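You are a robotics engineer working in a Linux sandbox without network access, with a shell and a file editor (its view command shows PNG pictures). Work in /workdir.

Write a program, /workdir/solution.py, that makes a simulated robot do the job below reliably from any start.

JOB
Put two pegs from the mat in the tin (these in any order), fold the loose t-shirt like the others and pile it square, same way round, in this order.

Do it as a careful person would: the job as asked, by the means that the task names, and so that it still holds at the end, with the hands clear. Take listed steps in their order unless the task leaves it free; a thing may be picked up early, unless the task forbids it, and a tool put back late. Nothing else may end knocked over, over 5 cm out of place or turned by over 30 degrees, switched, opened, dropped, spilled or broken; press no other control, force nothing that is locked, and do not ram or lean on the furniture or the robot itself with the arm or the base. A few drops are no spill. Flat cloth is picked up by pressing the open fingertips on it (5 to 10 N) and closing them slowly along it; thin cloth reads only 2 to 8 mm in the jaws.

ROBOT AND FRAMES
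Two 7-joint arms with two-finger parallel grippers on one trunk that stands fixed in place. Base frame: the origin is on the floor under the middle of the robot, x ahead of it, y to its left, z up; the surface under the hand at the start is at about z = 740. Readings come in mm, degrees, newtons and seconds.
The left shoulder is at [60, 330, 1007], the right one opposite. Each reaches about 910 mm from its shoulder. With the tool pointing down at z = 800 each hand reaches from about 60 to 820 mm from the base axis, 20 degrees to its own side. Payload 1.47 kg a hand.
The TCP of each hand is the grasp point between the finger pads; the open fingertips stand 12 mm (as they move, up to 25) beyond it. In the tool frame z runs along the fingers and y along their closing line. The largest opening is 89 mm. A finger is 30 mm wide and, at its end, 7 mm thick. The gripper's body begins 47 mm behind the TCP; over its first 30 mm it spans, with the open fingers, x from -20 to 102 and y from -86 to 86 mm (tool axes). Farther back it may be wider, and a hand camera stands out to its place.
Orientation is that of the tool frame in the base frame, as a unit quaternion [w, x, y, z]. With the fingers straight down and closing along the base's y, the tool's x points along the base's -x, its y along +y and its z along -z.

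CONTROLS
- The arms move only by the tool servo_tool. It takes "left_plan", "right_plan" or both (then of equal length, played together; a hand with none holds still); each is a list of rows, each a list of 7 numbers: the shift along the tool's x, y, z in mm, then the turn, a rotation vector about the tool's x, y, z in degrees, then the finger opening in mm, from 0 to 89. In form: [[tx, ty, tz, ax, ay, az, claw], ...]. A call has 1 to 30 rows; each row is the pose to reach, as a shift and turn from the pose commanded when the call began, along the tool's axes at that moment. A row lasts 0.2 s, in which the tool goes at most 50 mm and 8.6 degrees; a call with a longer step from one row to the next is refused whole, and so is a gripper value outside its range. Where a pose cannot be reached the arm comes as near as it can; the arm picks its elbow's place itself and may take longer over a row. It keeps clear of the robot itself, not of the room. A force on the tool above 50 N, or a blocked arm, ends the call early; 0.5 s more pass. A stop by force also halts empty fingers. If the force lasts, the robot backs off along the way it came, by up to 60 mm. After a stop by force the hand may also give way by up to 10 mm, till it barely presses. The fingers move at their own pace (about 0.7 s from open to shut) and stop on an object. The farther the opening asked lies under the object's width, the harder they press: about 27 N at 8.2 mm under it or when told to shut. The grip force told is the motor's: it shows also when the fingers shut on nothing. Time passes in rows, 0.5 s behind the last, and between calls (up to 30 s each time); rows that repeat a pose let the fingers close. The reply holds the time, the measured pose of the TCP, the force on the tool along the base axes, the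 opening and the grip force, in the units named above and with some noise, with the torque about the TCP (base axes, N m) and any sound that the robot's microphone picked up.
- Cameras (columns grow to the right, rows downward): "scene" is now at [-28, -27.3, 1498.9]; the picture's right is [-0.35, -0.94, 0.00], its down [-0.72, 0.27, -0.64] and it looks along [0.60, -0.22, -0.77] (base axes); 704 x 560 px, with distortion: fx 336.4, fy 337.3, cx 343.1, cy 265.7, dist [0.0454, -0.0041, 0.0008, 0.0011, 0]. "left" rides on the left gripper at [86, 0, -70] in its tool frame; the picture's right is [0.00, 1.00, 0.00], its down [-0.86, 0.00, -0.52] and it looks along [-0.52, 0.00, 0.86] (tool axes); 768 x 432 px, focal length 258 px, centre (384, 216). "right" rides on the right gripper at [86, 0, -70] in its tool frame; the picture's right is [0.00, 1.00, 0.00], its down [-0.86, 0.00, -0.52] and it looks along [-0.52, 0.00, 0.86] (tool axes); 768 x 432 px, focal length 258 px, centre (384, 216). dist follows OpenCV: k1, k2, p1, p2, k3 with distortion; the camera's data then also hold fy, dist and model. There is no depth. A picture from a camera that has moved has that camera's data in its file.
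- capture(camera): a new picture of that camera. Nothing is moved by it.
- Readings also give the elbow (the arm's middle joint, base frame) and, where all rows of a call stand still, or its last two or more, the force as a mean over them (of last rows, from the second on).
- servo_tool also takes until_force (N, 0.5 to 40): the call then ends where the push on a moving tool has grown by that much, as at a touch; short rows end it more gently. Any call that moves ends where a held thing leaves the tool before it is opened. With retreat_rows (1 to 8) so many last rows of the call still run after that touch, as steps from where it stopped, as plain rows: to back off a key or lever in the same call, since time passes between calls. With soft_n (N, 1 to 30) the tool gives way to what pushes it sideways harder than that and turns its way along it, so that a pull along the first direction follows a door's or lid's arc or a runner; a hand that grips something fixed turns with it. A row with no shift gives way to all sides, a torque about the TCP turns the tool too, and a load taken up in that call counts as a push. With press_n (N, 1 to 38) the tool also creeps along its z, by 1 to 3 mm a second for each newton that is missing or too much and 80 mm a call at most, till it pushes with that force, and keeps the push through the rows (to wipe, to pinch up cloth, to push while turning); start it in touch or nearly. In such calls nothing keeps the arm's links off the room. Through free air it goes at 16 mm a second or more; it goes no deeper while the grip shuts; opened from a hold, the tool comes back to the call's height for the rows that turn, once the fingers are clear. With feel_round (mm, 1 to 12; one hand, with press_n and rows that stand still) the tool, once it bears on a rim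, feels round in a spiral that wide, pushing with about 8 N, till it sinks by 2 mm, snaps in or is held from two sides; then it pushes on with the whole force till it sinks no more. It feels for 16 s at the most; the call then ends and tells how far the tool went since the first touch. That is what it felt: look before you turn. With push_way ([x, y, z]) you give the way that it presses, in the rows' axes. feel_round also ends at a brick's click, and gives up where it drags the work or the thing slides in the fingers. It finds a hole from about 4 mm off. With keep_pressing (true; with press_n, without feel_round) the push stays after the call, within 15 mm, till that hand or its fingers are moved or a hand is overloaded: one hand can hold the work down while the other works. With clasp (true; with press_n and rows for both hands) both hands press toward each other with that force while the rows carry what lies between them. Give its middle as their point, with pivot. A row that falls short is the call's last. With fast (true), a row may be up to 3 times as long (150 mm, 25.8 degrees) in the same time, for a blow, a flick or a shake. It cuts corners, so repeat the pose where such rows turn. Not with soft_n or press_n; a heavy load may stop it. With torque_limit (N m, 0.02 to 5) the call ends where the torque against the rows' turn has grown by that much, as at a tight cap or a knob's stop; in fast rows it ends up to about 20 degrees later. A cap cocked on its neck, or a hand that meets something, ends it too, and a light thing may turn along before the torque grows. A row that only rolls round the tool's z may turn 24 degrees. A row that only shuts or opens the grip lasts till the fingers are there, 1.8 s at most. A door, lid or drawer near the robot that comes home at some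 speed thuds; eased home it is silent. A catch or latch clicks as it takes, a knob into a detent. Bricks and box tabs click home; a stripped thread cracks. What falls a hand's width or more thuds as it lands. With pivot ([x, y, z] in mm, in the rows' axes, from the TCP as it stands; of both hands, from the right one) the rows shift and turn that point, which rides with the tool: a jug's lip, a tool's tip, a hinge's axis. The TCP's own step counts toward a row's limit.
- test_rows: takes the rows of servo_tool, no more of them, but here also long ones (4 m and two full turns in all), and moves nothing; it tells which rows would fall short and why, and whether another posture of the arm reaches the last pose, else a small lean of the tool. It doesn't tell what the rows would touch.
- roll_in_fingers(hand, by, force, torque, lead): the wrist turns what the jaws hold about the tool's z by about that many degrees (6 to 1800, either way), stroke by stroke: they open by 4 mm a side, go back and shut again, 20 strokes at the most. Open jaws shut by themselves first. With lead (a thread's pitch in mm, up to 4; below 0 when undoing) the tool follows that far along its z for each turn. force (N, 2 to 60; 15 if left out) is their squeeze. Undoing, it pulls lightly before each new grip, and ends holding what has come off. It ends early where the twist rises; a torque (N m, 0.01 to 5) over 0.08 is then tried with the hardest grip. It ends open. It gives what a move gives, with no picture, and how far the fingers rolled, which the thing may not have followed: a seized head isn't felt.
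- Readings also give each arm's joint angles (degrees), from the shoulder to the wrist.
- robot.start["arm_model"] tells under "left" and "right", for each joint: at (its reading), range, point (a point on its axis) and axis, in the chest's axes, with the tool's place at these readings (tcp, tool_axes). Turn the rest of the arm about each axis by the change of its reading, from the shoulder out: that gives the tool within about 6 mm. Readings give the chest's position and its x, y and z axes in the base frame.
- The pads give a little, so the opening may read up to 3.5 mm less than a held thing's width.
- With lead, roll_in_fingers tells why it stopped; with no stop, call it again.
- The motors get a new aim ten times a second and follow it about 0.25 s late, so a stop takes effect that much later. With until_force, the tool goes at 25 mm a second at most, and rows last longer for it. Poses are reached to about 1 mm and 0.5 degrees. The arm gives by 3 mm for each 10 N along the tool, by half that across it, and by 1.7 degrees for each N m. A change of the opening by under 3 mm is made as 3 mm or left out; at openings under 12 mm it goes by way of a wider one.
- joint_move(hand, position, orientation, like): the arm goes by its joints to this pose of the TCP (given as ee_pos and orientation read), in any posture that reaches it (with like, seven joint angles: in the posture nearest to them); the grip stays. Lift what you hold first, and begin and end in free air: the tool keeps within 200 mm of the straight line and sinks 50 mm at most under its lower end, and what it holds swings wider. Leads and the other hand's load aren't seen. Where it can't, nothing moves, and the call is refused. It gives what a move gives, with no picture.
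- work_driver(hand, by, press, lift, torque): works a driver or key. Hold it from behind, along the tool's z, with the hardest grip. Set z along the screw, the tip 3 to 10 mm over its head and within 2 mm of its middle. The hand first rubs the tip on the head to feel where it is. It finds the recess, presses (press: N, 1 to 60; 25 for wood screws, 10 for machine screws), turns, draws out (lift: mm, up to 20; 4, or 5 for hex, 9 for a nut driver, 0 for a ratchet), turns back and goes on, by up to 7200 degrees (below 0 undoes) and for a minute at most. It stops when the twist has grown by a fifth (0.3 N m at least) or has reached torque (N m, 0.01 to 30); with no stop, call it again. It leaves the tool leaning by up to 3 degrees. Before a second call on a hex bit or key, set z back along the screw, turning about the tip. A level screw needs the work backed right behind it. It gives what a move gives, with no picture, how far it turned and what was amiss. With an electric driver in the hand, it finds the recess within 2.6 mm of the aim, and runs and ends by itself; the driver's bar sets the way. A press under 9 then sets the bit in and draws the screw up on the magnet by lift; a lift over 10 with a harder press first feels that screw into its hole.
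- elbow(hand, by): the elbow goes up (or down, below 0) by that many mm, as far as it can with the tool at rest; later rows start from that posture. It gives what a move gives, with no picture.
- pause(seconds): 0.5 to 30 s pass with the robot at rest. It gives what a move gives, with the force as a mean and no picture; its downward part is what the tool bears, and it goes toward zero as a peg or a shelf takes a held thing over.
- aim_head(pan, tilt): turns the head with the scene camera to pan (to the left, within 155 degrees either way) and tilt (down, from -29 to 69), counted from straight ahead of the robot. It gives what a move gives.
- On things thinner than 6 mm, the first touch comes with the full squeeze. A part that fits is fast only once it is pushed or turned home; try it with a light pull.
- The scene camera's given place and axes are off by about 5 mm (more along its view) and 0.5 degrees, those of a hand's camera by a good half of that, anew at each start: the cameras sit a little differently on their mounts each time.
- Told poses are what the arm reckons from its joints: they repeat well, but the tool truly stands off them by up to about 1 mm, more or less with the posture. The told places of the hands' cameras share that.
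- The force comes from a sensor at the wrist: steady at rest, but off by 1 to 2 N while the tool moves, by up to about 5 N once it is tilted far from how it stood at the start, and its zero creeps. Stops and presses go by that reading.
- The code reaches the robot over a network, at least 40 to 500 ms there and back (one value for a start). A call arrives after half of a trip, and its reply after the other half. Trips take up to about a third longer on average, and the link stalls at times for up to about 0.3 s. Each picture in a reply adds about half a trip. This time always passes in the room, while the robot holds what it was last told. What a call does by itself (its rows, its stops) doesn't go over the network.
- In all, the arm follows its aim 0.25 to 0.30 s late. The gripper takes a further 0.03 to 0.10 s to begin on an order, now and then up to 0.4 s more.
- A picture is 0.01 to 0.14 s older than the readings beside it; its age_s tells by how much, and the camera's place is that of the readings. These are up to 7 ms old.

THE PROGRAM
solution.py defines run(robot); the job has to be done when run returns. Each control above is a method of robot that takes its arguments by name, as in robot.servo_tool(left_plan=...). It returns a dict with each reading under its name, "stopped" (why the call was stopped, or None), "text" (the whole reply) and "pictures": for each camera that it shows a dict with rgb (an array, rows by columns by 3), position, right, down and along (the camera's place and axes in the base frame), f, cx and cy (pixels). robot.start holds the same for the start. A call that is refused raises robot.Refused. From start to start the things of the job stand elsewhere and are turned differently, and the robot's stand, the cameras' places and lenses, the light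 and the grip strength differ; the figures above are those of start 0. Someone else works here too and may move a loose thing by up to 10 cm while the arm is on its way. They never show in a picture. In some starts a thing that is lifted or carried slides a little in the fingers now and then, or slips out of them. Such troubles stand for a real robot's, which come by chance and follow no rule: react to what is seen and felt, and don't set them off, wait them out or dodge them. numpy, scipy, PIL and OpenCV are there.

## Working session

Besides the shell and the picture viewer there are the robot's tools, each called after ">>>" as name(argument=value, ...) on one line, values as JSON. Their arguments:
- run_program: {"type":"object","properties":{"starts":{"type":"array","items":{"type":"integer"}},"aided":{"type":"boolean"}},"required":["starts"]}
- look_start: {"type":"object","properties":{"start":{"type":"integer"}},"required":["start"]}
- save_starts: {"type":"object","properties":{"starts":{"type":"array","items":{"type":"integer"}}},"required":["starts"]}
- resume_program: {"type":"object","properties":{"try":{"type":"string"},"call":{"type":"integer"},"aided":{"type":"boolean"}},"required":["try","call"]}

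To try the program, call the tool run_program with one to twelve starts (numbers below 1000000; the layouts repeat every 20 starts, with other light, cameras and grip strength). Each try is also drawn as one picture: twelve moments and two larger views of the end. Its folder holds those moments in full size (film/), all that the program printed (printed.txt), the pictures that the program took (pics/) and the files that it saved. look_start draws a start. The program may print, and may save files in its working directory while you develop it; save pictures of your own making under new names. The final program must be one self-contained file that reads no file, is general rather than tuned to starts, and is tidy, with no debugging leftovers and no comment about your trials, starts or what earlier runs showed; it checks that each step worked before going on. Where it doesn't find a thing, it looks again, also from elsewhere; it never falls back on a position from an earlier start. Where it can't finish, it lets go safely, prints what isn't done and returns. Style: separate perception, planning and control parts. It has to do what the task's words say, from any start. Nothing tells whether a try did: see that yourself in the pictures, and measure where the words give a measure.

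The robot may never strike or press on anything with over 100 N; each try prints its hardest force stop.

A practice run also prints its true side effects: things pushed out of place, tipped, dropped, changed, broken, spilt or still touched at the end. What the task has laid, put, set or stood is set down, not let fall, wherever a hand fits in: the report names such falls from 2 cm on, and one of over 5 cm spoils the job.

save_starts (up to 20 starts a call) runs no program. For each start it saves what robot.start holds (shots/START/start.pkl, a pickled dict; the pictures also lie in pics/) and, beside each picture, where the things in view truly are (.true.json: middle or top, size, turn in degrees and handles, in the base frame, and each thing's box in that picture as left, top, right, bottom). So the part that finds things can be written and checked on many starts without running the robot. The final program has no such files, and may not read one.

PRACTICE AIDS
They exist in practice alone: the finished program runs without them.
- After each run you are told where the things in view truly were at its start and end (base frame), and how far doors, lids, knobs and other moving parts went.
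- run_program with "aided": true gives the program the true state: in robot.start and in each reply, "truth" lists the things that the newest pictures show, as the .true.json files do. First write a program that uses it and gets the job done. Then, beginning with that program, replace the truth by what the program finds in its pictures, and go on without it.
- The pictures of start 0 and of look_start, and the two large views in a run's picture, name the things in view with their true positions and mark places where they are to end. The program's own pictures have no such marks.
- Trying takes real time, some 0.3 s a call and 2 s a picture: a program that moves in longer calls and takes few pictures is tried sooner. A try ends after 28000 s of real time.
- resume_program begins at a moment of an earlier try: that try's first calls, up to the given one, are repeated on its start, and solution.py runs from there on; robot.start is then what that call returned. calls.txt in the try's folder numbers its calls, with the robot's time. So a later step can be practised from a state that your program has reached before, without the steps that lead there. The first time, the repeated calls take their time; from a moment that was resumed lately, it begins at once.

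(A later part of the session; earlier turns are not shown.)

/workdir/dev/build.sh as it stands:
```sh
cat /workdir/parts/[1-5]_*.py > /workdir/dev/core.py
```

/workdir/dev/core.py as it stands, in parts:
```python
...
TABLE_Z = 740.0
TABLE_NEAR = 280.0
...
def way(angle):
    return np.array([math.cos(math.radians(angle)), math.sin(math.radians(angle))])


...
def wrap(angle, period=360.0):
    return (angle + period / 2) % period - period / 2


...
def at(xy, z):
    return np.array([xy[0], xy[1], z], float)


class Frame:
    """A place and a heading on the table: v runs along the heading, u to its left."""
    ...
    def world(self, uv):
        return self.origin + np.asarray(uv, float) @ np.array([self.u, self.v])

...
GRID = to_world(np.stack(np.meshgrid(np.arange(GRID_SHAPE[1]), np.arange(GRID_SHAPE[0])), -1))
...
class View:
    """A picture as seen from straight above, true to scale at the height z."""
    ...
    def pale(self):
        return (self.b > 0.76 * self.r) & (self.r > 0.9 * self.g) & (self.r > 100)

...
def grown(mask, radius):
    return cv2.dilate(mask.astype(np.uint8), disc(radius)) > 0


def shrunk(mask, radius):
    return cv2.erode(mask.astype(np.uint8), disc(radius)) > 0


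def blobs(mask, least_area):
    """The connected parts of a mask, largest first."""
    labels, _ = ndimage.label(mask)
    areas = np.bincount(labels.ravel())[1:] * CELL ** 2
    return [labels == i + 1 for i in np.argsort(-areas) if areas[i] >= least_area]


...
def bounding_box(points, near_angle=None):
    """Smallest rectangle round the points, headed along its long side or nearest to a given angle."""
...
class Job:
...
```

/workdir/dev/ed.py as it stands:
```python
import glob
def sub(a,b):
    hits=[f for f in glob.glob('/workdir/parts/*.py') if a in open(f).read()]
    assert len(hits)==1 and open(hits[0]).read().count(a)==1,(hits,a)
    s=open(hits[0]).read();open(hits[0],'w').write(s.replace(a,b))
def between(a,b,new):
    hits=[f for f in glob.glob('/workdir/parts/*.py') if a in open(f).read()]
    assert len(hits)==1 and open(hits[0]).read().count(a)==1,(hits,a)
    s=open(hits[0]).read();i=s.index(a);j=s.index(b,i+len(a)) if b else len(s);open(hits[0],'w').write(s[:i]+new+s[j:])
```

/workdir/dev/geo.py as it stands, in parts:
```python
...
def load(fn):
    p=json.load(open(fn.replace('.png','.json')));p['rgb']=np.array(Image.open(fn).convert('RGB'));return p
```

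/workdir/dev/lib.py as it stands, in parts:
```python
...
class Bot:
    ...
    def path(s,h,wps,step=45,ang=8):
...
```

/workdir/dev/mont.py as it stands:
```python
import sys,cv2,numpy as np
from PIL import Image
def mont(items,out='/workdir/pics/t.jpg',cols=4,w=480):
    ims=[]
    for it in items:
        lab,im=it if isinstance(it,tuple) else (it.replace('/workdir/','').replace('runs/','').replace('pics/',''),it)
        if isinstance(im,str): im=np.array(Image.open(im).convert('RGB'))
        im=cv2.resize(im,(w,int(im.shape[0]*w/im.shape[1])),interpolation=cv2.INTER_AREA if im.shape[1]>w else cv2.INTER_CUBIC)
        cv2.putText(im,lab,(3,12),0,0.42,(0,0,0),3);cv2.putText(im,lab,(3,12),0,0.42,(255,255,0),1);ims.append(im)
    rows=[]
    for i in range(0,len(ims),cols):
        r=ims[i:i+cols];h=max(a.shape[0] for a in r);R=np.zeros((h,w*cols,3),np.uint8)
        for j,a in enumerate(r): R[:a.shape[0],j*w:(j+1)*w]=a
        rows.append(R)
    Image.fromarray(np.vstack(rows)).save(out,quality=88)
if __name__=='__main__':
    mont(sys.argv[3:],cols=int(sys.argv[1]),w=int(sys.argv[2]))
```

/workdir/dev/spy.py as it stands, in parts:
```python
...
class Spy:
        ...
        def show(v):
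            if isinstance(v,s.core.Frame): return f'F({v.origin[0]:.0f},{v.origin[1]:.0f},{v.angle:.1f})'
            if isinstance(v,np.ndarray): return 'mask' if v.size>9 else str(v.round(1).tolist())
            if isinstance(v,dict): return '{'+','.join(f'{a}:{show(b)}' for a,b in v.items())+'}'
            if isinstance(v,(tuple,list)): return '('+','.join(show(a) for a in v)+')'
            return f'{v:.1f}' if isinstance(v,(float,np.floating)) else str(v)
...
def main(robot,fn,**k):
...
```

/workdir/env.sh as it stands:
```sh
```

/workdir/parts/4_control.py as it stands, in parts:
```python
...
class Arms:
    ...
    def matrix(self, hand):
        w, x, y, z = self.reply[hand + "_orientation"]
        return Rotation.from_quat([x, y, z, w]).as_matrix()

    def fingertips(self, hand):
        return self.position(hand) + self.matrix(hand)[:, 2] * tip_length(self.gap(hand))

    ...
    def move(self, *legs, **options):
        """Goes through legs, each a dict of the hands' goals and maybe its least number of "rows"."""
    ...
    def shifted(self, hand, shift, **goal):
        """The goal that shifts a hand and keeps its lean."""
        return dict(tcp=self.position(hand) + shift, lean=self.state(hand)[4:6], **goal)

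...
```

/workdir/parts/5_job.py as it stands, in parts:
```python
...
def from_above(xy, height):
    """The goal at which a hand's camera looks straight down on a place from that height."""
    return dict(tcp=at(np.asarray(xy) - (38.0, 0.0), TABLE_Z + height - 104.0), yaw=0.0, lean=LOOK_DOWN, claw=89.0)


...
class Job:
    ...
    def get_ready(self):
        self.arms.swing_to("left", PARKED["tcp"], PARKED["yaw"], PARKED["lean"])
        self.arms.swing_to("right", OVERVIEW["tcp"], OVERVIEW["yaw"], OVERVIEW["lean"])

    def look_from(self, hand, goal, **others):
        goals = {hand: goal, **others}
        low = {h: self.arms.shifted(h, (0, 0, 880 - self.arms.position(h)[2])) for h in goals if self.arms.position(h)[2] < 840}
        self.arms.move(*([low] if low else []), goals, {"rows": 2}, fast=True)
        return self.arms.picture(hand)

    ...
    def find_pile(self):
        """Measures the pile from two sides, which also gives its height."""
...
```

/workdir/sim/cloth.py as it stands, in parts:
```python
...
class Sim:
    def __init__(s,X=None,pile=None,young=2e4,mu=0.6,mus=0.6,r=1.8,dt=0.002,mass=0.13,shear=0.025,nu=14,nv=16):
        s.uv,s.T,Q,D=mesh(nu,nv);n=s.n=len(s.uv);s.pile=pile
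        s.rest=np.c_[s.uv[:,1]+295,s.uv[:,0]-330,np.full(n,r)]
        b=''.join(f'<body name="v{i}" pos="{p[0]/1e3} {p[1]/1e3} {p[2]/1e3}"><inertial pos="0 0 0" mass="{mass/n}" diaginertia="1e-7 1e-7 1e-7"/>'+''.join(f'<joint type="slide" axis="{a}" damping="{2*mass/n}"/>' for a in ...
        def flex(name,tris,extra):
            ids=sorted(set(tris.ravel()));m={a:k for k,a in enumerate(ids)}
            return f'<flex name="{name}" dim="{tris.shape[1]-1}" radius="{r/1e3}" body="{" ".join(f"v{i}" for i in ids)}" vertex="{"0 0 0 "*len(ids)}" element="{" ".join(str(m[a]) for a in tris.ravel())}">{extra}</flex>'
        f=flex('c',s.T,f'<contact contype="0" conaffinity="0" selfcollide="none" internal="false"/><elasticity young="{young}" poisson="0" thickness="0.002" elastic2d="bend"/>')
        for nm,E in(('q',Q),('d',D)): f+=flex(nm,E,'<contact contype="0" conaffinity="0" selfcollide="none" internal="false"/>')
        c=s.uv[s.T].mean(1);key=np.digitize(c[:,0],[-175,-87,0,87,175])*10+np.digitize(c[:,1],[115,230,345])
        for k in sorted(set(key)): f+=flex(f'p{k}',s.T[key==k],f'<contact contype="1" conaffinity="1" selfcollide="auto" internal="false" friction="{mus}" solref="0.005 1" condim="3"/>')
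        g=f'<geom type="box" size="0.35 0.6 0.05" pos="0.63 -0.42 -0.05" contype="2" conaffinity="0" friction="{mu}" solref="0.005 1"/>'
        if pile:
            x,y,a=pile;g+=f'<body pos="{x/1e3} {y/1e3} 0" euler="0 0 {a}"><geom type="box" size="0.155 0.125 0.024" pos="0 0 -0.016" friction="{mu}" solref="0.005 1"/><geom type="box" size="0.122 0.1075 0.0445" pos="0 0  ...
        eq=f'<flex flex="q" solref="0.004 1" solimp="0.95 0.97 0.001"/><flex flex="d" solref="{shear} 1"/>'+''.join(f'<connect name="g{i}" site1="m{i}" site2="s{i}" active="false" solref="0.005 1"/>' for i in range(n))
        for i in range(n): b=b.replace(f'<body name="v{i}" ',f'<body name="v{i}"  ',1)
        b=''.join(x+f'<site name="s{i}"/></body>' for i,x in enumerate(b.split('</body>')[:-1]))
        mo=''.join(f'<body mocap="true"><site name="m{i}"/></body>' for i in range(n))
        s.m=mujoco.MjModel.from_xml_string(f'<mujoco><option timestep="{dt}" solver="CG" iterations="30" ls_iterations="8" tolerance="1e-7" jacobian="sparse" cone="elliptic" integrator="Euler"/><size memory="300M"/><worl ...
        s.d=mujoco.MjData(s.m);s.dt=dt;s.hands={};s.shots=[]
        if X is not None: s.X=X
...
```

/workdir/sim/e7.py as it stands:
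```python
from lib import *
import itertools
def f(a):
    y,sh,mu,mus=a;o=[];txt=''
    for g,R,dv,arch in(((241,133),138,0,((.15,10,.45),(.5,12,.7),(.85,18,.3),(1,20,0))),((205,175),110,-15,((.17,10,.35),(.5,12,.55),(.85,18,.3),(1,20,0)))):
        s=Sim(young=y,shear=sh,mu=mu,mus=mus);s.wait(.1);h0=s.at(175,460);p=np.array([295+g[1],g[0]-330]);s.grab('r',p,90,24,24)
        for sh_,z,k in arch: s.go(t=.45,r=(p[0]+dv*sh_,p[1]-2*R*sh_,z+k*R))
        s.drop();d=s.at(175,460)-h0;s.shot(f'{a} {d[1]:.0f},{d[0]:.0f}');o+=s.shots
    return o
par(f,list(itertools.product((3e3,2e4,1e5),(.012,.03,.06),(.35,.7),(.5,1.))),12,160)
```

View /workdir/pics/t.jpg

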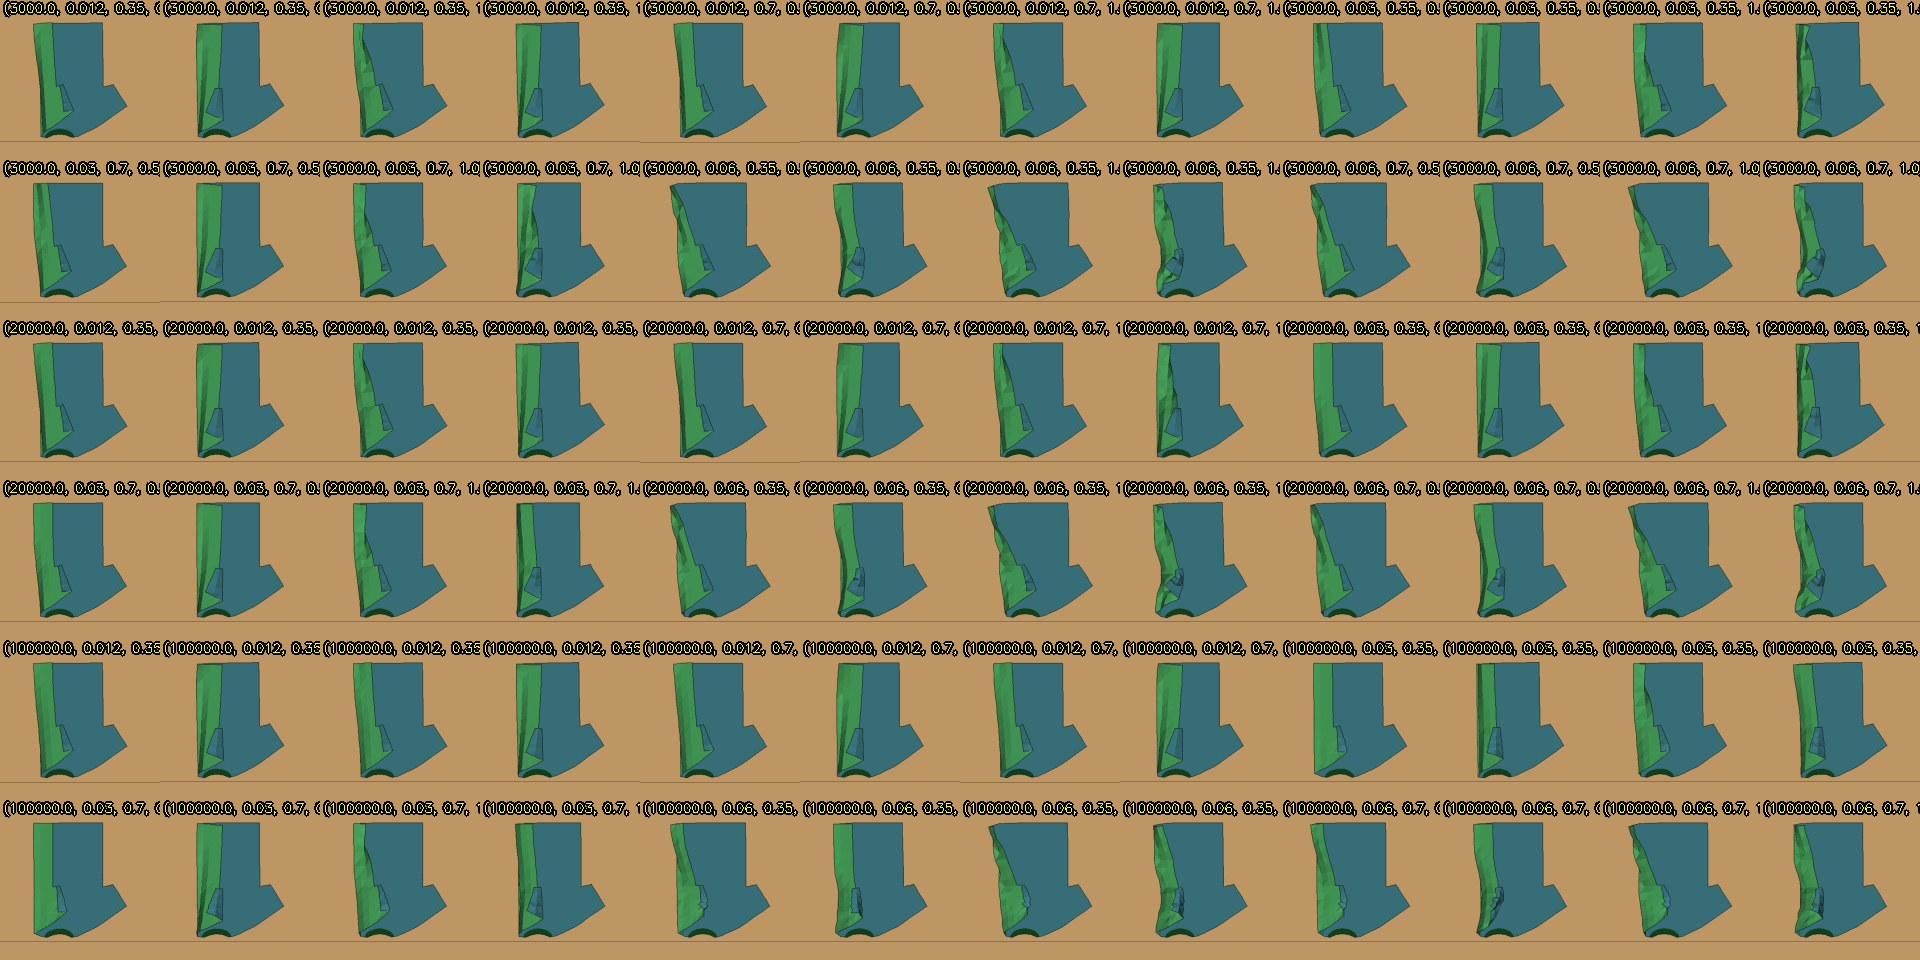

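```bash
cd /workdir; . ./env.sh; python3 - <<'E'
f='sim/cloth.py'
t=open(f).read()
t=t.replace("nu=14,nv=16):","nu=14,nv=16,comp=0.004,give=None):")
t=t.replace('''solref="0.004 1" solimp="0.95 0.97 0.001"/>''','''solref="{comp} 1"/>''')
t=t.replace("        s.m=mujoco","""        L=lambda e:np.linalg.norm(s.rest[e[0]]-s.rest[e[1]])/1e3
        ten=''.join(f'<spatial limited="true" range="0 {L(e)*k}" solreflimit="0.005 1"><site site="s{e[0]}"/><site site="s{e[1]}"/></spatial>' for E,k in((Q,1.003),(D,give)) if give for e in E)
        s.m=mujoco""").replace("<equality>{eq}","<tendon>{ten}</tendon><equality>{eq}")
open(f,'w').write(t)
t=open('sim/e7.py').read()
t=t.replace("y,sh,mu,mus=a","y,sh,give,mu=a").replace("shear=sh,mu=mu,mus=mus","shear=sh,comp=sh,give=give,mu=mu,mus=.6")
t=t.replace("(3e3,2e4,1e5),(.012,.03,.06),(.35,.7),(.5,1.)","(5e3,4e4),(.03,.07,.15),(1.003,1.06),(.35,.7)").replace("f'{a} {d[1]:.0f},{d[0]:.0f}'","f'{a} ' if dv==0 else f'{d[1]:.0f},{d[0]:.0f}'").replace("12,160","8,240")
open('sim/e7.py','w').write(t)
E
cd sim; time python3 e7.py 2>&1 | tail -5
```

```text
real	1m46.384s
user	3m18.595s
sys	0m0.407s
```

View /workdir/pics/t.jpg

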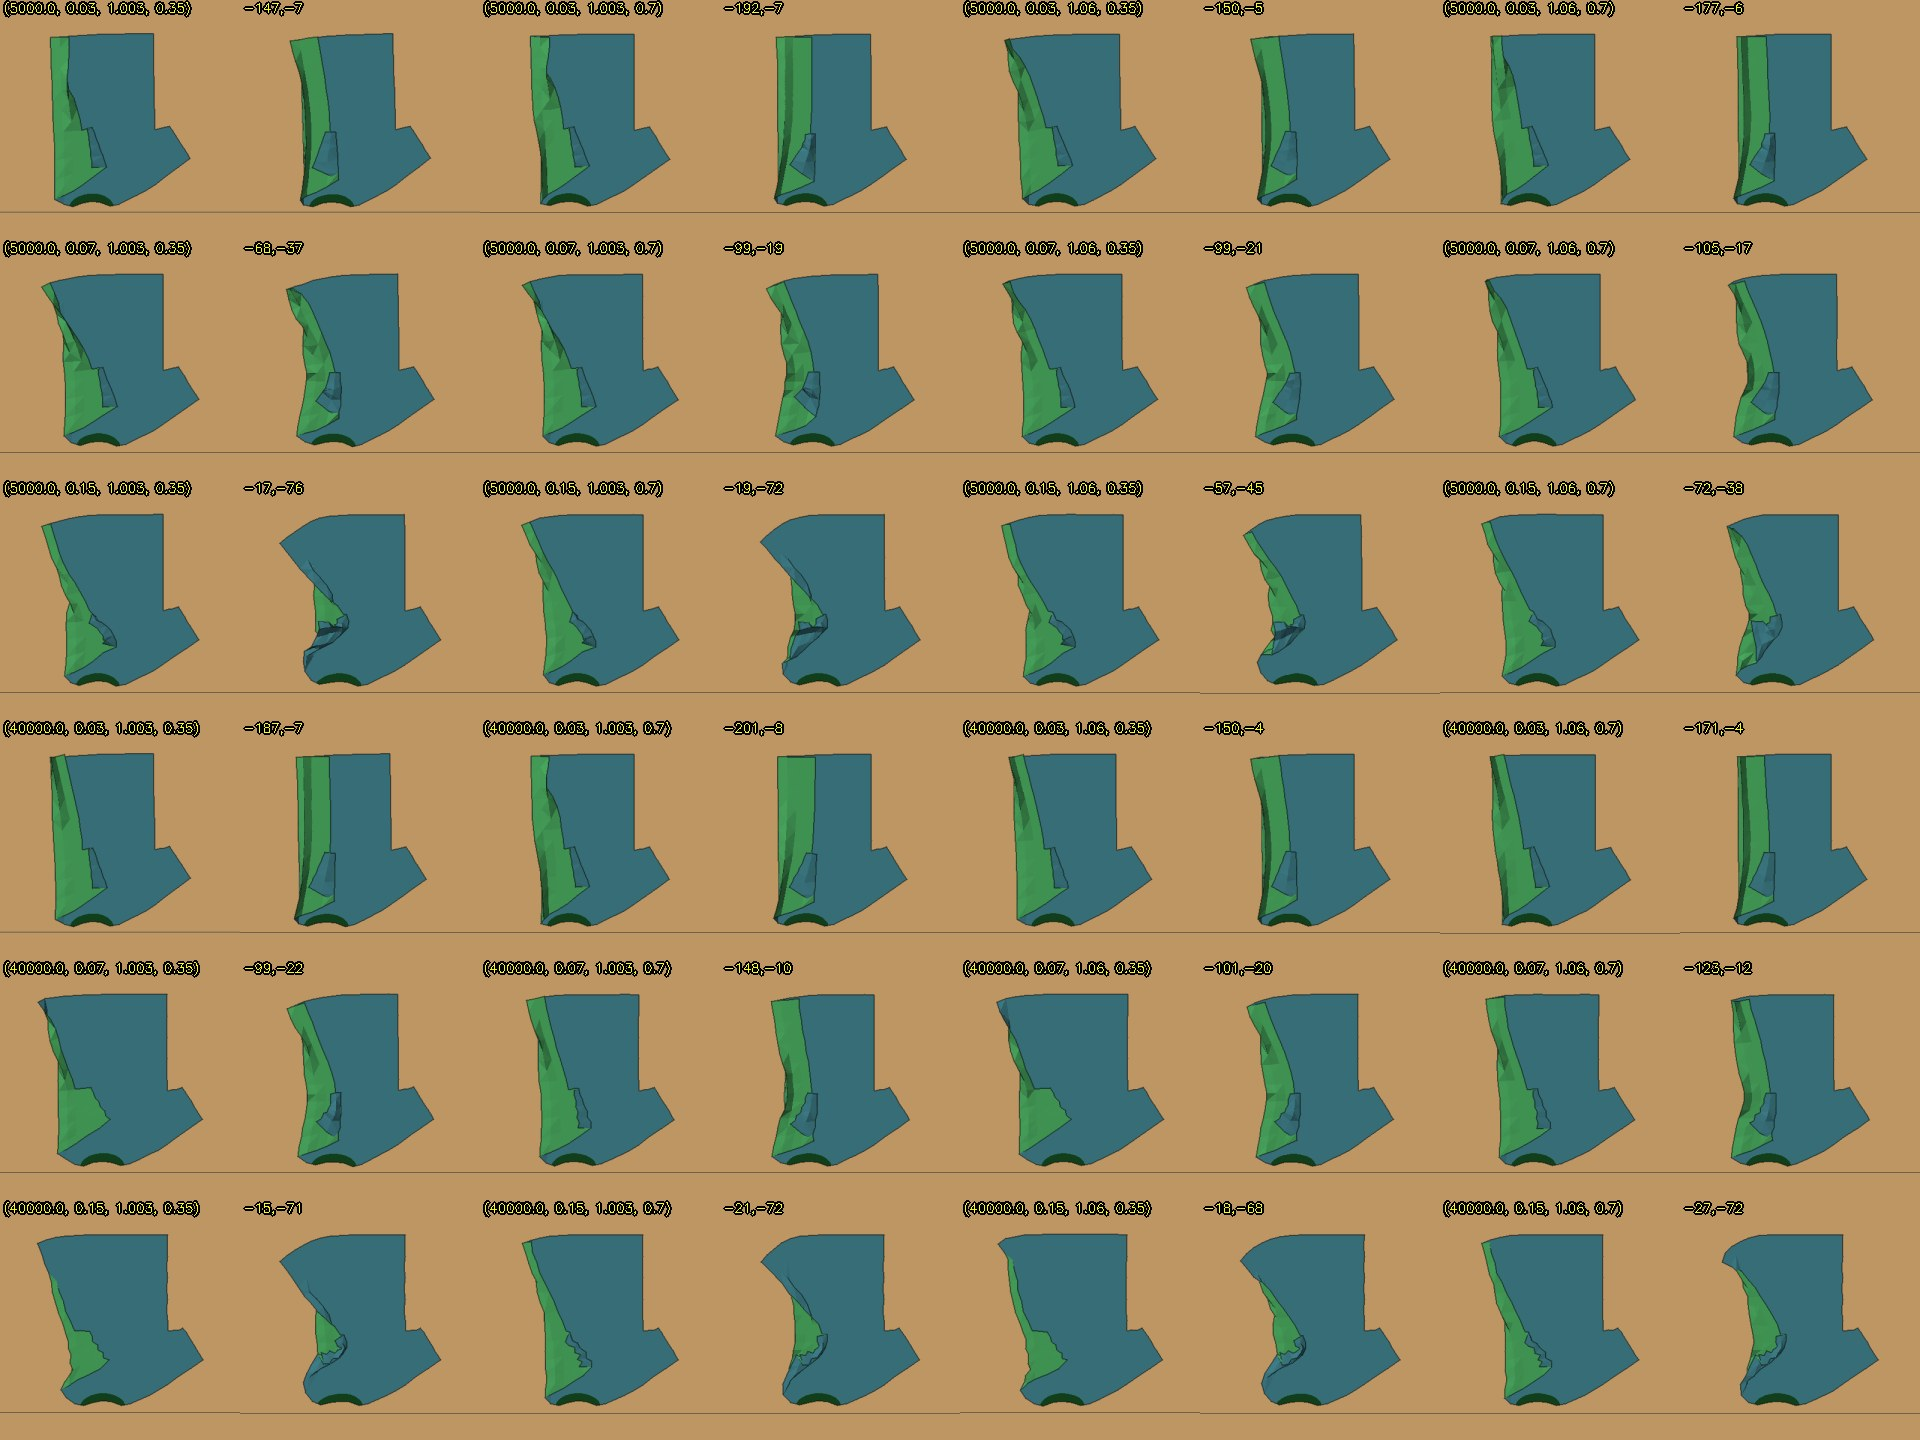

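```bash
cd /workdir; . ./env.sh
python3 - <<'E'
import json,glob
for s in range(20):
    t={}
    for f in glob.glob(f'shots/{s}/pics/*.true.json'):
        for x in json.load(open(f))['things']:
            if 'centre' in x: t[x['name']]=x
    o=f'{s:2d} '
    for n in('tin','mat','cream linen board'):
        if n in t: o+=f"{n[:5]} {[int(v) for v in t[n]['centre'][:2]]} {t[n]['yaw']:.0f} | "
    print(o,[ (n,x['centre'][:2]) for n,x in t.items() if n not in('tin','mat','cream linen board','peg','green t-shirt','folded green t-shirt')])
E
for s in 8 9 10 12 13 14 15 16 17 19; do grep -m2 find_folded runs/008_start$s/log.txt | tail -1 | cut -c15-90; done; python3 -c "
import pickle;d=pickle.load(open('shots/0/start.pkl','rb'));print([j['range'] for j in d['arm_model']['right']['joints']] if 'joints' in d['arm_model']['right'] else d['arm_model']['right'])"
```

```text
 0 tin [620, -28] -88 | mat [550, -31] -88 |  []
 1 tin [546, -48] -112 | mat [481, -22] -112 |  []
 2 tin [626, -103] -87 | mat [556, -107] -87 |  []
 3 tin [592, -11] -97 | mat [523, -2] -97 |  []
 4 tin [537, -11] -61 | mat [476, -45] -61 |  []
 5 tin [558, 15] -95 | mat [489, 21] -95 |  []
 6 tin [606, -51] -83 | mat [537, -59] -83 |  []
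 7 tin [601, 32] -82 | mat [531, 22] -82 |  []
 8 tin [600, 28] -90 | mat [530, 28] -90 |  []
 9 tin [586, -92] -109 | mat [520, -69] -109 | cream [493, -765] -96 |  []
10 tin [574, -6] -85 | mat [504, -12] -85 |  []
11 tin [554, -77] -92 | mat [484, -74] -92 | cream [512, -792] -72 |  []
12 tin [549, -13] -80 | mat [480, -25] -80 |  []
13 tin [591, -110] -89 | mat [521, -111] -89 | cream [571, -765] -91 |  []
14 tin [626, 14] -77 | mat [557, -2] -77 |  []
15 tin [559, -20] -106 | mat [492, -1] -106 |  []
16 tin [612, -23] -92 | mat [543, -20] -92 |  []
17 tin [623, -52] -75 | mat [555, -70] -75 |  []
18 tin [560, -63] -94 | mat [490, -58] -94 | cream [469, -751] -92 |  []
19 tin [578, -26] -96 | mat [509, -19] -96 |  []
  = find_folded ((F(509,-801,-17.4),212.5,237.7),[491.4, -788.4, 785.0])
  = find_folded ((F(494,-766,-4.3),216.8,242.0),[473.5, -757.8, 785.0])
  = find_folded ((F(482,-769,14.9),209.7,234.2),[460.0, -767.8, 785.0])
  = find_folded ((F(520,-821,16.6),213.7,237.5),[499.3, -819.5, 785.0])
  = find_folded ((F(559,-767,1.0),209.7,234.0),[538.9, -759.7, 785.0])
  = find_folded ((F(483,-774,-15.9),210.2,234.1),[464.5, -761.8, 785.0])
  = find_folded ((F(546,-788,7.7),211.2,236.3),[525.2, -783.6, 785.0])
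  = find_folded ((F(525,-832,12.7),206.7,230.8),[503.0, -830.4, 785.0])
  = find_folded ((F(508,-770,13.2),214.3,239.6),[487.0, -767.8, 785.0])
  = find_folded ((F(530,-825,13.7),218.0,243.8),[507.4, -822.5, 785.0])
{'at': [-57.95, -27.64, 42.81, 125.49, 18.99, 76.24, 156.86], 'range': [[-175.0, 175.0], [-116.0, 118.0], [-175.0, 175.0], [-3.0, 181.0], [-175.0, 175.0], [-95.0, 178.0], [-175.0, 175.0]], 'point': [[60.0, -330.0, 0.0], [60.0, -330.0, 0.0], [-12.1, -214.8, 259.6], [36.2, -224.8, 277.4], [367.9, -339.7, 267.4], [367.9, -339.7, 267.4], [437.8, -369.7, 170.5]], 'axis': [[0.0, 0.0, 1.0], [0.8476, 0.5307, 0.0], [-0.2462, 0.3932, 0.8859], [0.3023, 0.8996, -0.3153], [0.8927, -0.3831, -0.2371], [0.3946, 0.9189, 0.0008], [0.0009, 0.0005, -1.0]], 'slides': [False, False, False, False, False, False, False], 'tcp': [437.9, -369.6, 20.7], 'tool_axes': [[-1.0, 0.0017, -0.0009], [0.0017, 1.0, 0.0005], [0.0009, 0.0005, -1.0]]}
```

View /workdir/runs/009_start8/r002_find_pile.png

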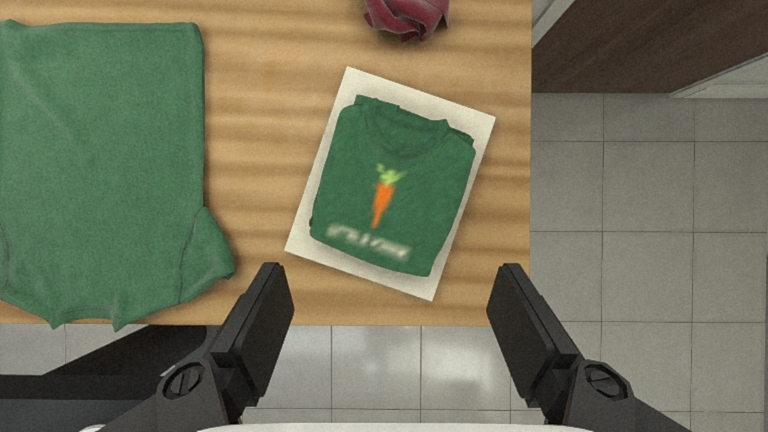

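```bash
cd /workdir; . ./env.sh; python3 - <<'E'
from ed import sub, between
sub('''def crossing(eyes, points):''','''def find_board(picture, near):
    """The pale board under the pile, headed like the frame `near`, which has to be roughly on it."""
    view = View(picture, TABLE_Z + BOARD_TOP)
    around = (np.linalg.norm(GRID - near.origin, axis=2) < 300) & (GRID[..., 0] > TABLE_NEAR + 6) & (GRID[..., 1] > TABLE_RIGHT + 6)
    parts = blobs(grown(shrunk(view.pale() & around, 2), 2), 900)
    box = bounding_box(GRID[np.any(parts, 0)], near.angle) if parts else None
    return box if box and 200 < box.width < 300 and 260 < box.depth < 360 else None


def crossing(eyes, points):''')
sub('''TABLE_NEAR = 280.0
''','''TABLE_NEAR, TABLE_RIGHT = 280.0, -1020.0
BOARD_TOP = 8.0
''')
E
sh dev/build.sh
cat > solution.py <<'E'
import sys
def exp(spy,core):
    import numpy as np
    from core import at,Frame,TABLE_Z,way,wrap
    job=core.Job(spy);arms=job.arms;job.get_ready();job.find_pile()
    def look(near):
        b=core.find_board(job.look_from("right",core.from_above(near.origin-(30,0),540)),near)
        spy.log('BOARD',spy.show(b),[(t['name'][:5],t['centre'],t['yaw']) for t in spy.all if 'fold' in t['name'] or 'board' in t['name']]);return b
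    b=look(job.pile.frame)
    def drag(b,to,N,end):
        f=b.frame;v=end*(b.depth/2-4)
        yaw=f.angle+(0 if end>0 else 180)
        if end<0: yaw=f.angle
        arms.move({'right':dict(tips=at(f.world((0,v)),TABLE_Z+90),yaw=yaw,lean=(0,0) if end>0 else 12*f.v,claw=89)},{'rows':1},fast=True)
        l=(0,0) if end>0 else 12*f.v
        arms.move({'right':dict(tips=at(f.world((0,v)),TABLE_Z+16),lean=l)},{'rows':1})
        dn=[float(x) for x in arms.matrix('right').T@[0,0,-1.]]
        arms.move({'rows':5,'right':{}},press_n=N,push_way=dn);z=arms.fingertips('right')[2]
        arms.move({'right':dict(tips=at(to.world((0,v)),z),yaw=yaw+wrap(to.angle-f.angle),lean=(0,0) if end>0 else 12*to.v),'rows':8},{'rows':1},press_n=N,push_way=dn)
        arms.move({'right':arms.shifted('right',(0,0,80))})
        spy.log('WANT',spy.show(to));return look(to)
    def push(b,side,dist,turn):
        f=b.frame;u=side*(b.width/2+15);yaw=f.angle+90*side
        arms.move({'right':dict(tips=at(f.world((u+side*15,0)),TABLE_Z+90),yaw=yaw,claw=89)},{'rows':1},fast=True)
        arms.move({'right':dict(tips=at(f.world((u+side*15,0)),TABLE_Z+12),lean=(0,0))})
        arms.move({'right':dict(tips=at(f.world((u+side*15,0)),TABLE_Z-6),lean=(0,0)),'rows':4},until_force=3);z=arms.fingertips('right')[2]+2.5
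        to=Frame(f.origin-side*dist*way(f.angle+90+turn/2),f.angle+turn)
        arms.move({'right':dict(tips=at(f.world((u+side*15,0)),z),lean=(0,0))},{'right':dict(tips=at(f.world((u,0)),z),lean=(0,0))},{'right':dict(tips=at(to.world((u,0)),z),yaw=yaw+turn,lean=(0,0)),'rows':8},{'rows':1})
        arms.move({'right':arms.shifted('right',at(side*15*to.u,0))},{'right':arms.shifted('right',at(side*15*to.u,80))})
        spy.log('WANT',spy.show(to));return look(to)
    home=b.frame
    if spy.id==12:
        for a in((-1,110,0),(1,110,0),(-1,110,-12),(1,110,12)): b=push(b,*a)
    else:
        end=1 if spy.id==13 else -1
        for N in(12,22,35):
            b=drag(b,Frame(b.frame.origin+(20,90),b.frame.angle+12),N,end);b=drag(b,home,N,end)
def run(robot):
    sys.path.insert(0,'/workdir/dev')
    import spy
    spy.main(robot,exp,limit=900)
E
```

```text
(no output)
```

>>> run_program(starts=[12,13,16], aided=true)

```text
start 12: the program ran to its end; ended at 13 s after 8 calls; force stops 0; side effects: none; picture: runs/011_start12/film.png
truly, at the start (base frame, mm): peg middle [382.0, -42.0, 756.0], turned -91.0 degrees; tin top [549.0, -13.0, 752.0], turned -80.0 degrees; peg middle [441.0, -32.0, 756.0], turned -66.0 degrees; green t-shirt middle [524.0, -365.0, 775.0], its own corners (two of the hem, then the upper outer ends) [[444.0, -360.0, 742.0], [519.0, -342.0, 741.0], [541.0, -463.0, 741.0], [463.0, -292.0, 743.0]], the middle of its top edge [615.0, -418.0, 741.0], 17% lying open; tin middle [549.0, -13.0, 768.0], turned -80.0 degrees; mat middle [480.0, -25.0, 744.0], turned -80.0 degrees
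truly, at the end (base frame, mm): peg middle [382.0, -42.0, 756.0], turned -91.0 degrees; tin top [549.0, -13.0, 752.0], turned -80.0 degrees; peg middle [441.0, -32.0, 756.0], turned -66.0 degrees; green t-shirt middle [524.0, -365.0, 775.0], its own corners (two of the hem, then the upper outer ends) [[444.0, -360.0, 742.0], [519.0, -342.0, 741.0], [541.0, -463.0, 741.0], [463.0, -292.0, 743.0]], the middle of its top edge [615.0, -418.0, 741.0], 17% lying open; mat middle [480.0, -25.0, 744.0], turned -80.0 degrees; tin middle [549.0, -13.0, 768.0], turned -80.0 degrees; folded green t-shirt middle [520.0, -820.0, 779.0], turned -74.0 degrees; folded green t-shirt middle [530.0, -807.0, 758.0], turned -77.0 degrees; cream linen board middle [525.0, -816.0, 744.0], turned -75.0 degrees
py.py", line 62, in main
    try: fn(spy,core)
         ~~^^^^^^^^^^
  File "solution.py", line 31, in exp
    home=b.frame
         ^^^^^^^
AttributeError: 'NoneType' object has no attribute 'frame'

start 13: the program ran to its end; ended at 17 s after 9 calls; force stops 0; side effects: none; picture: runs/011_start13/film.png
truly, at the start (base frame, mm): peg middle [421.0, -114.0, 756.0], turned -100.0 degrees; tin top [591.0, -110.0, 752.0], turned -89.0 degrees; peg middle [481.0, -112.0, 756.0], turned -75.0 degrees; green t-shirt middle [506.0, -385.0, 775.0], its own corners (two of the hem, then the upper outer ends) [[587.0, -389.0, 742.0], [511.0, -408.0, 741.0], [490.0, -287.0, 741.0], [567.0, -458.0, 743.0]], the middle of its top edge [415.0, -332.0, 741.0], 17% lying open; mat middle [521.0, -111.0, 744.0], turned -89.0 degrees; folded green t-shirt middle [565.0, -767.0, 779.0], turned -90.0 degrees; tin middle [591.0, -110.0, 768.0], turned -89.0 degrees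; folded green t-shirt middle [574.0, -764.0, 758.0], turned -92.0 degrees; cream linen board middle [571.0, -765.0, 744.0], turned -91.0 degrees
truly, at the end (base frame, mm): peg middle [421.0, -114.0, 756.0], turned -100.0 degrees; tin top [591.0, -110.0, 752.0], turned -89.0 degrees; peg middle [481.0, -112.0, 756.0], turned -75.0 degrees; green t-shirt middle [506.0, -385.0, 775.0], its own corners (two of the hem, then the upper outer ends) [[587.0, -389.0, 742.0], [511.0, -408.0, 741.0], [490.0, -287.0, 741.0], [567.0, -458.0, 743.0]], the middle of its top edge [415.0, -332.0, 741.0], 17% lying open; folded green t-shirt middle [565.0, -767.0, 779.0], turned -90.0 degrees; folded green t-shirt middle [574.0, -764.0, 758.0], turned -92.0 degrees; cream linen board middle [571.0, -765.0, 744.0], turned -91.0 degrees; napkin middle [824.0, -815.0, 759.0], its own corners [[815.0, -798.0, 741.0], [761.0, -888.0, 747.0], [861.0, -955.0, 743.0], [903.0, -736.0, 741.0]], 35% lying open; mat middle [521.0, -111.0, 744.0], turned -89.0 degrees; tin middle [591.0, -110.0, 768.0], turned -89.0 degrees
^^^^^^^^^^^^^^^^^^^^^^^^^^^^^^^^^^^^^^^^^^^^^^^^^^^^^^^^^^
  File "/workdir/dev/core.py", line 582, in move
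    raise Mishap(stopped or "a pose was out of reach")
core.Mishap: a pose was out of reach

start 16: the program ran to its end; ended at 22 s after 15 calls; force stops 0; side effects: te board was pushed out of place; picture: runs/011_start16/film.png
truly, at the start (base frame, mm): peg middle [503.0, -19.0, 756.0], turned -78.0 degrees; tin top [612.0, -23.0, 752.0], turned -92.0 degrees; peg middle [443.0, -17.0, 756.0], turned -103.0 degrees; green t-shirt middle [524.0, -365.0, 775.0], its own corners (two of the hem, then the upper outer ends) [[444.0, -360.0, 742.0], [519.0, -342.0, 741.0], [541.0, -463.0, 741.0], [463.0, -292.0, 743.0]], the middle of its top edge [615.0, -418.0, 741.0], 17% lying open; mat middle [543.0, -20.0, 744.0], turned -92.0 degrees; tin middle [612.0, -23.0, 768.0], turned -92.0 degrees
truly, at the end (base frame, mm): peg middle [503.0, -19.0, 756.0], turned -78.0 degrees; tin top [612.0, -23.0, 752.0], turned -92.0 degrees; peg middle [443.0, -17.0, 756.0], turned -103.0 degrees; green t-shirt middle [524.0, -365.0, 775.0], its own corners (two of the hem, then the upper outer ends) [[444.0, -360.0, 742.0], [519.0, -342.0, 741.0], [541.0, -463.0, 741.0], [463.0, -292.0, 743.0]], the middle of its top edge [615.0, -418.0, 741.0], 17% lying open; mat middle [543.0, -20.0, 744.0], turned -92.0 degrees; tin middle [612.0, -23.0, 768.0], turned -92.0 degrees; folded green t-shirt middle [564.0, -770.0, 779.0], turned -78.0 degrees; folded green t-shirt middle [574.0, -758.0, 758.0], turned -81.0 degrees; cream linen board middle [568.0, -766.0, 744.0], turned -79.0 degrees
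                                   ~~~~^^^^^^^^^^^^^^
  File "solution.py", line 11, in drag
    f=b.frame;v=end*(b.depth/2-4)
      ^^^^^^^
AttributeError: 'NoneType' object has no attribute 'frame'
```

```bash
cd /workdir; for s in 12 13 16; do echo == $s; grep -E "BOARD|WANT|Error|Mishap| 9 press| 11 r" runs/011_start$s/log.txt | cut -d' ' -f2- | sed 's/ q \[.*\];//' | cut -c1-230; done
```

```text
== 12
BOARD None [('folde', [520.0, -820.0, 779.0], -74.0), ('folde', [530.0, -807.0, 758.0], -77.0), ('cream', [525.0, -816.0, 744.0], -75.0)]
'NoneType' object has no attribute 'frame'
== 13
BOARD (F(567,-763,-1.3),251.2,311.9) [('folde', [565.0, -767.0, 779.0], -90.0), ('folde', [574.0, -764.0, 758.0], -92.0), ('cream', [571.0, -765.0, 744.0], -91.0)]
   raise Mishap(stopped or "a pose was out of reach")
a pose was out of reach
== 16
BOARD (F(532,-827,11.2),246.1,306.0) [('folde', [527.0, -830.0, 779.0], -78.0), ('folde', [538.0, -817.0, 758.0], -80.0), ('cream', [532.0, -826.0, 744.0], -79.0)]
 9 press_n r [412,-802,759] gap 90.0 F [-1.4,-3.8,10.2] 
WANT F(552,-737,23.2)
BOARD None [('folde', [564.0, -770.0, 779.0], -78.0), ('folde', [574.0, -758.0, 758.0], -81.0), ('cream', [568.0, -766.0, 744.0], -79.0)]
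'NoneType' object has no attribute 'frame'
```

```bash
cd /workdir; . ./env.sh; ls runs/011_start1[26]/*.png; cut -c1-200 runs/011_start16/log.txt | sed -n 9,16p; python3 - <<'E'
from core import *
from geo import load
from mont import mont
import glob
it=[]
for f in [sorted(glob.glob(f'runs/011_start{s}/r0*.png'))[-1] for s in(12,13,16)]:
    v=View(load(f),748);m=v.pale();t=v.rgb.copy();t[m]=(255,0,255)
    it+=[v.rgb[90:400,380:690],t[90:400,380:690]]
mont([('',i) for i in it],cols=6,w=320)
E
```

```text
runs/011_start12/film.png
runs/011_start12/r001_find_pile.png
runs/011_start12/r002_find_pile.png
runs/011_start12/r003_.png
runs/011_start16/film.png
runs/011_start16/r001_find_pile.png
runs/011_start16/r002_find_pile.png
runs/011_start16/r003_.png
runs/011_start16/r004_.png
[21|10.7|c6]   pic r002_find_pile [[444, -360, 742], [519, -342, 741], [541, -463, 741], [463, -292, 743], [615, -418, 741]] 0.17 867.0
[21|10.7|c6]   = find_motif [502.5, -830.5]
[21|10.7|c6]   = find_folded ((F(525,-833,12.9),206.4,230.7),[502.5, -830.5, 785.0])
[21|10.7|c6]   = crossing [504.3, -830.7, 775.0]
[24|12.2|c7]  3 fast r [457,-832,1177] gap 88.7 F [-0.3,0.0,0.8] q [-37,27,-40,60,46,87,-69]; 
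[25|12.2|c8]   pic r003_ [[444, -360, 742], [519, -342, 741], [541, -463, 741], [463, -292, 743], [615, -418, 741]] 0.17 867.0
[25|12.2|c8] BOARD (F(532,-827,11.2),246.1,306.0) [('folde', [527.0, -830.0, 779.0], -78.0), ('folde', [538.0, -817.0, 758.0], -80.0), ('cream', [532.0, -826.0, 744.0], -79.0)]
[28|14.0|c9]  4 fast r [383,-856,842] gap 88.7 F [-0.4,0.0,0.2] q [-32,40,-39,91,42,60,-97]; 
```

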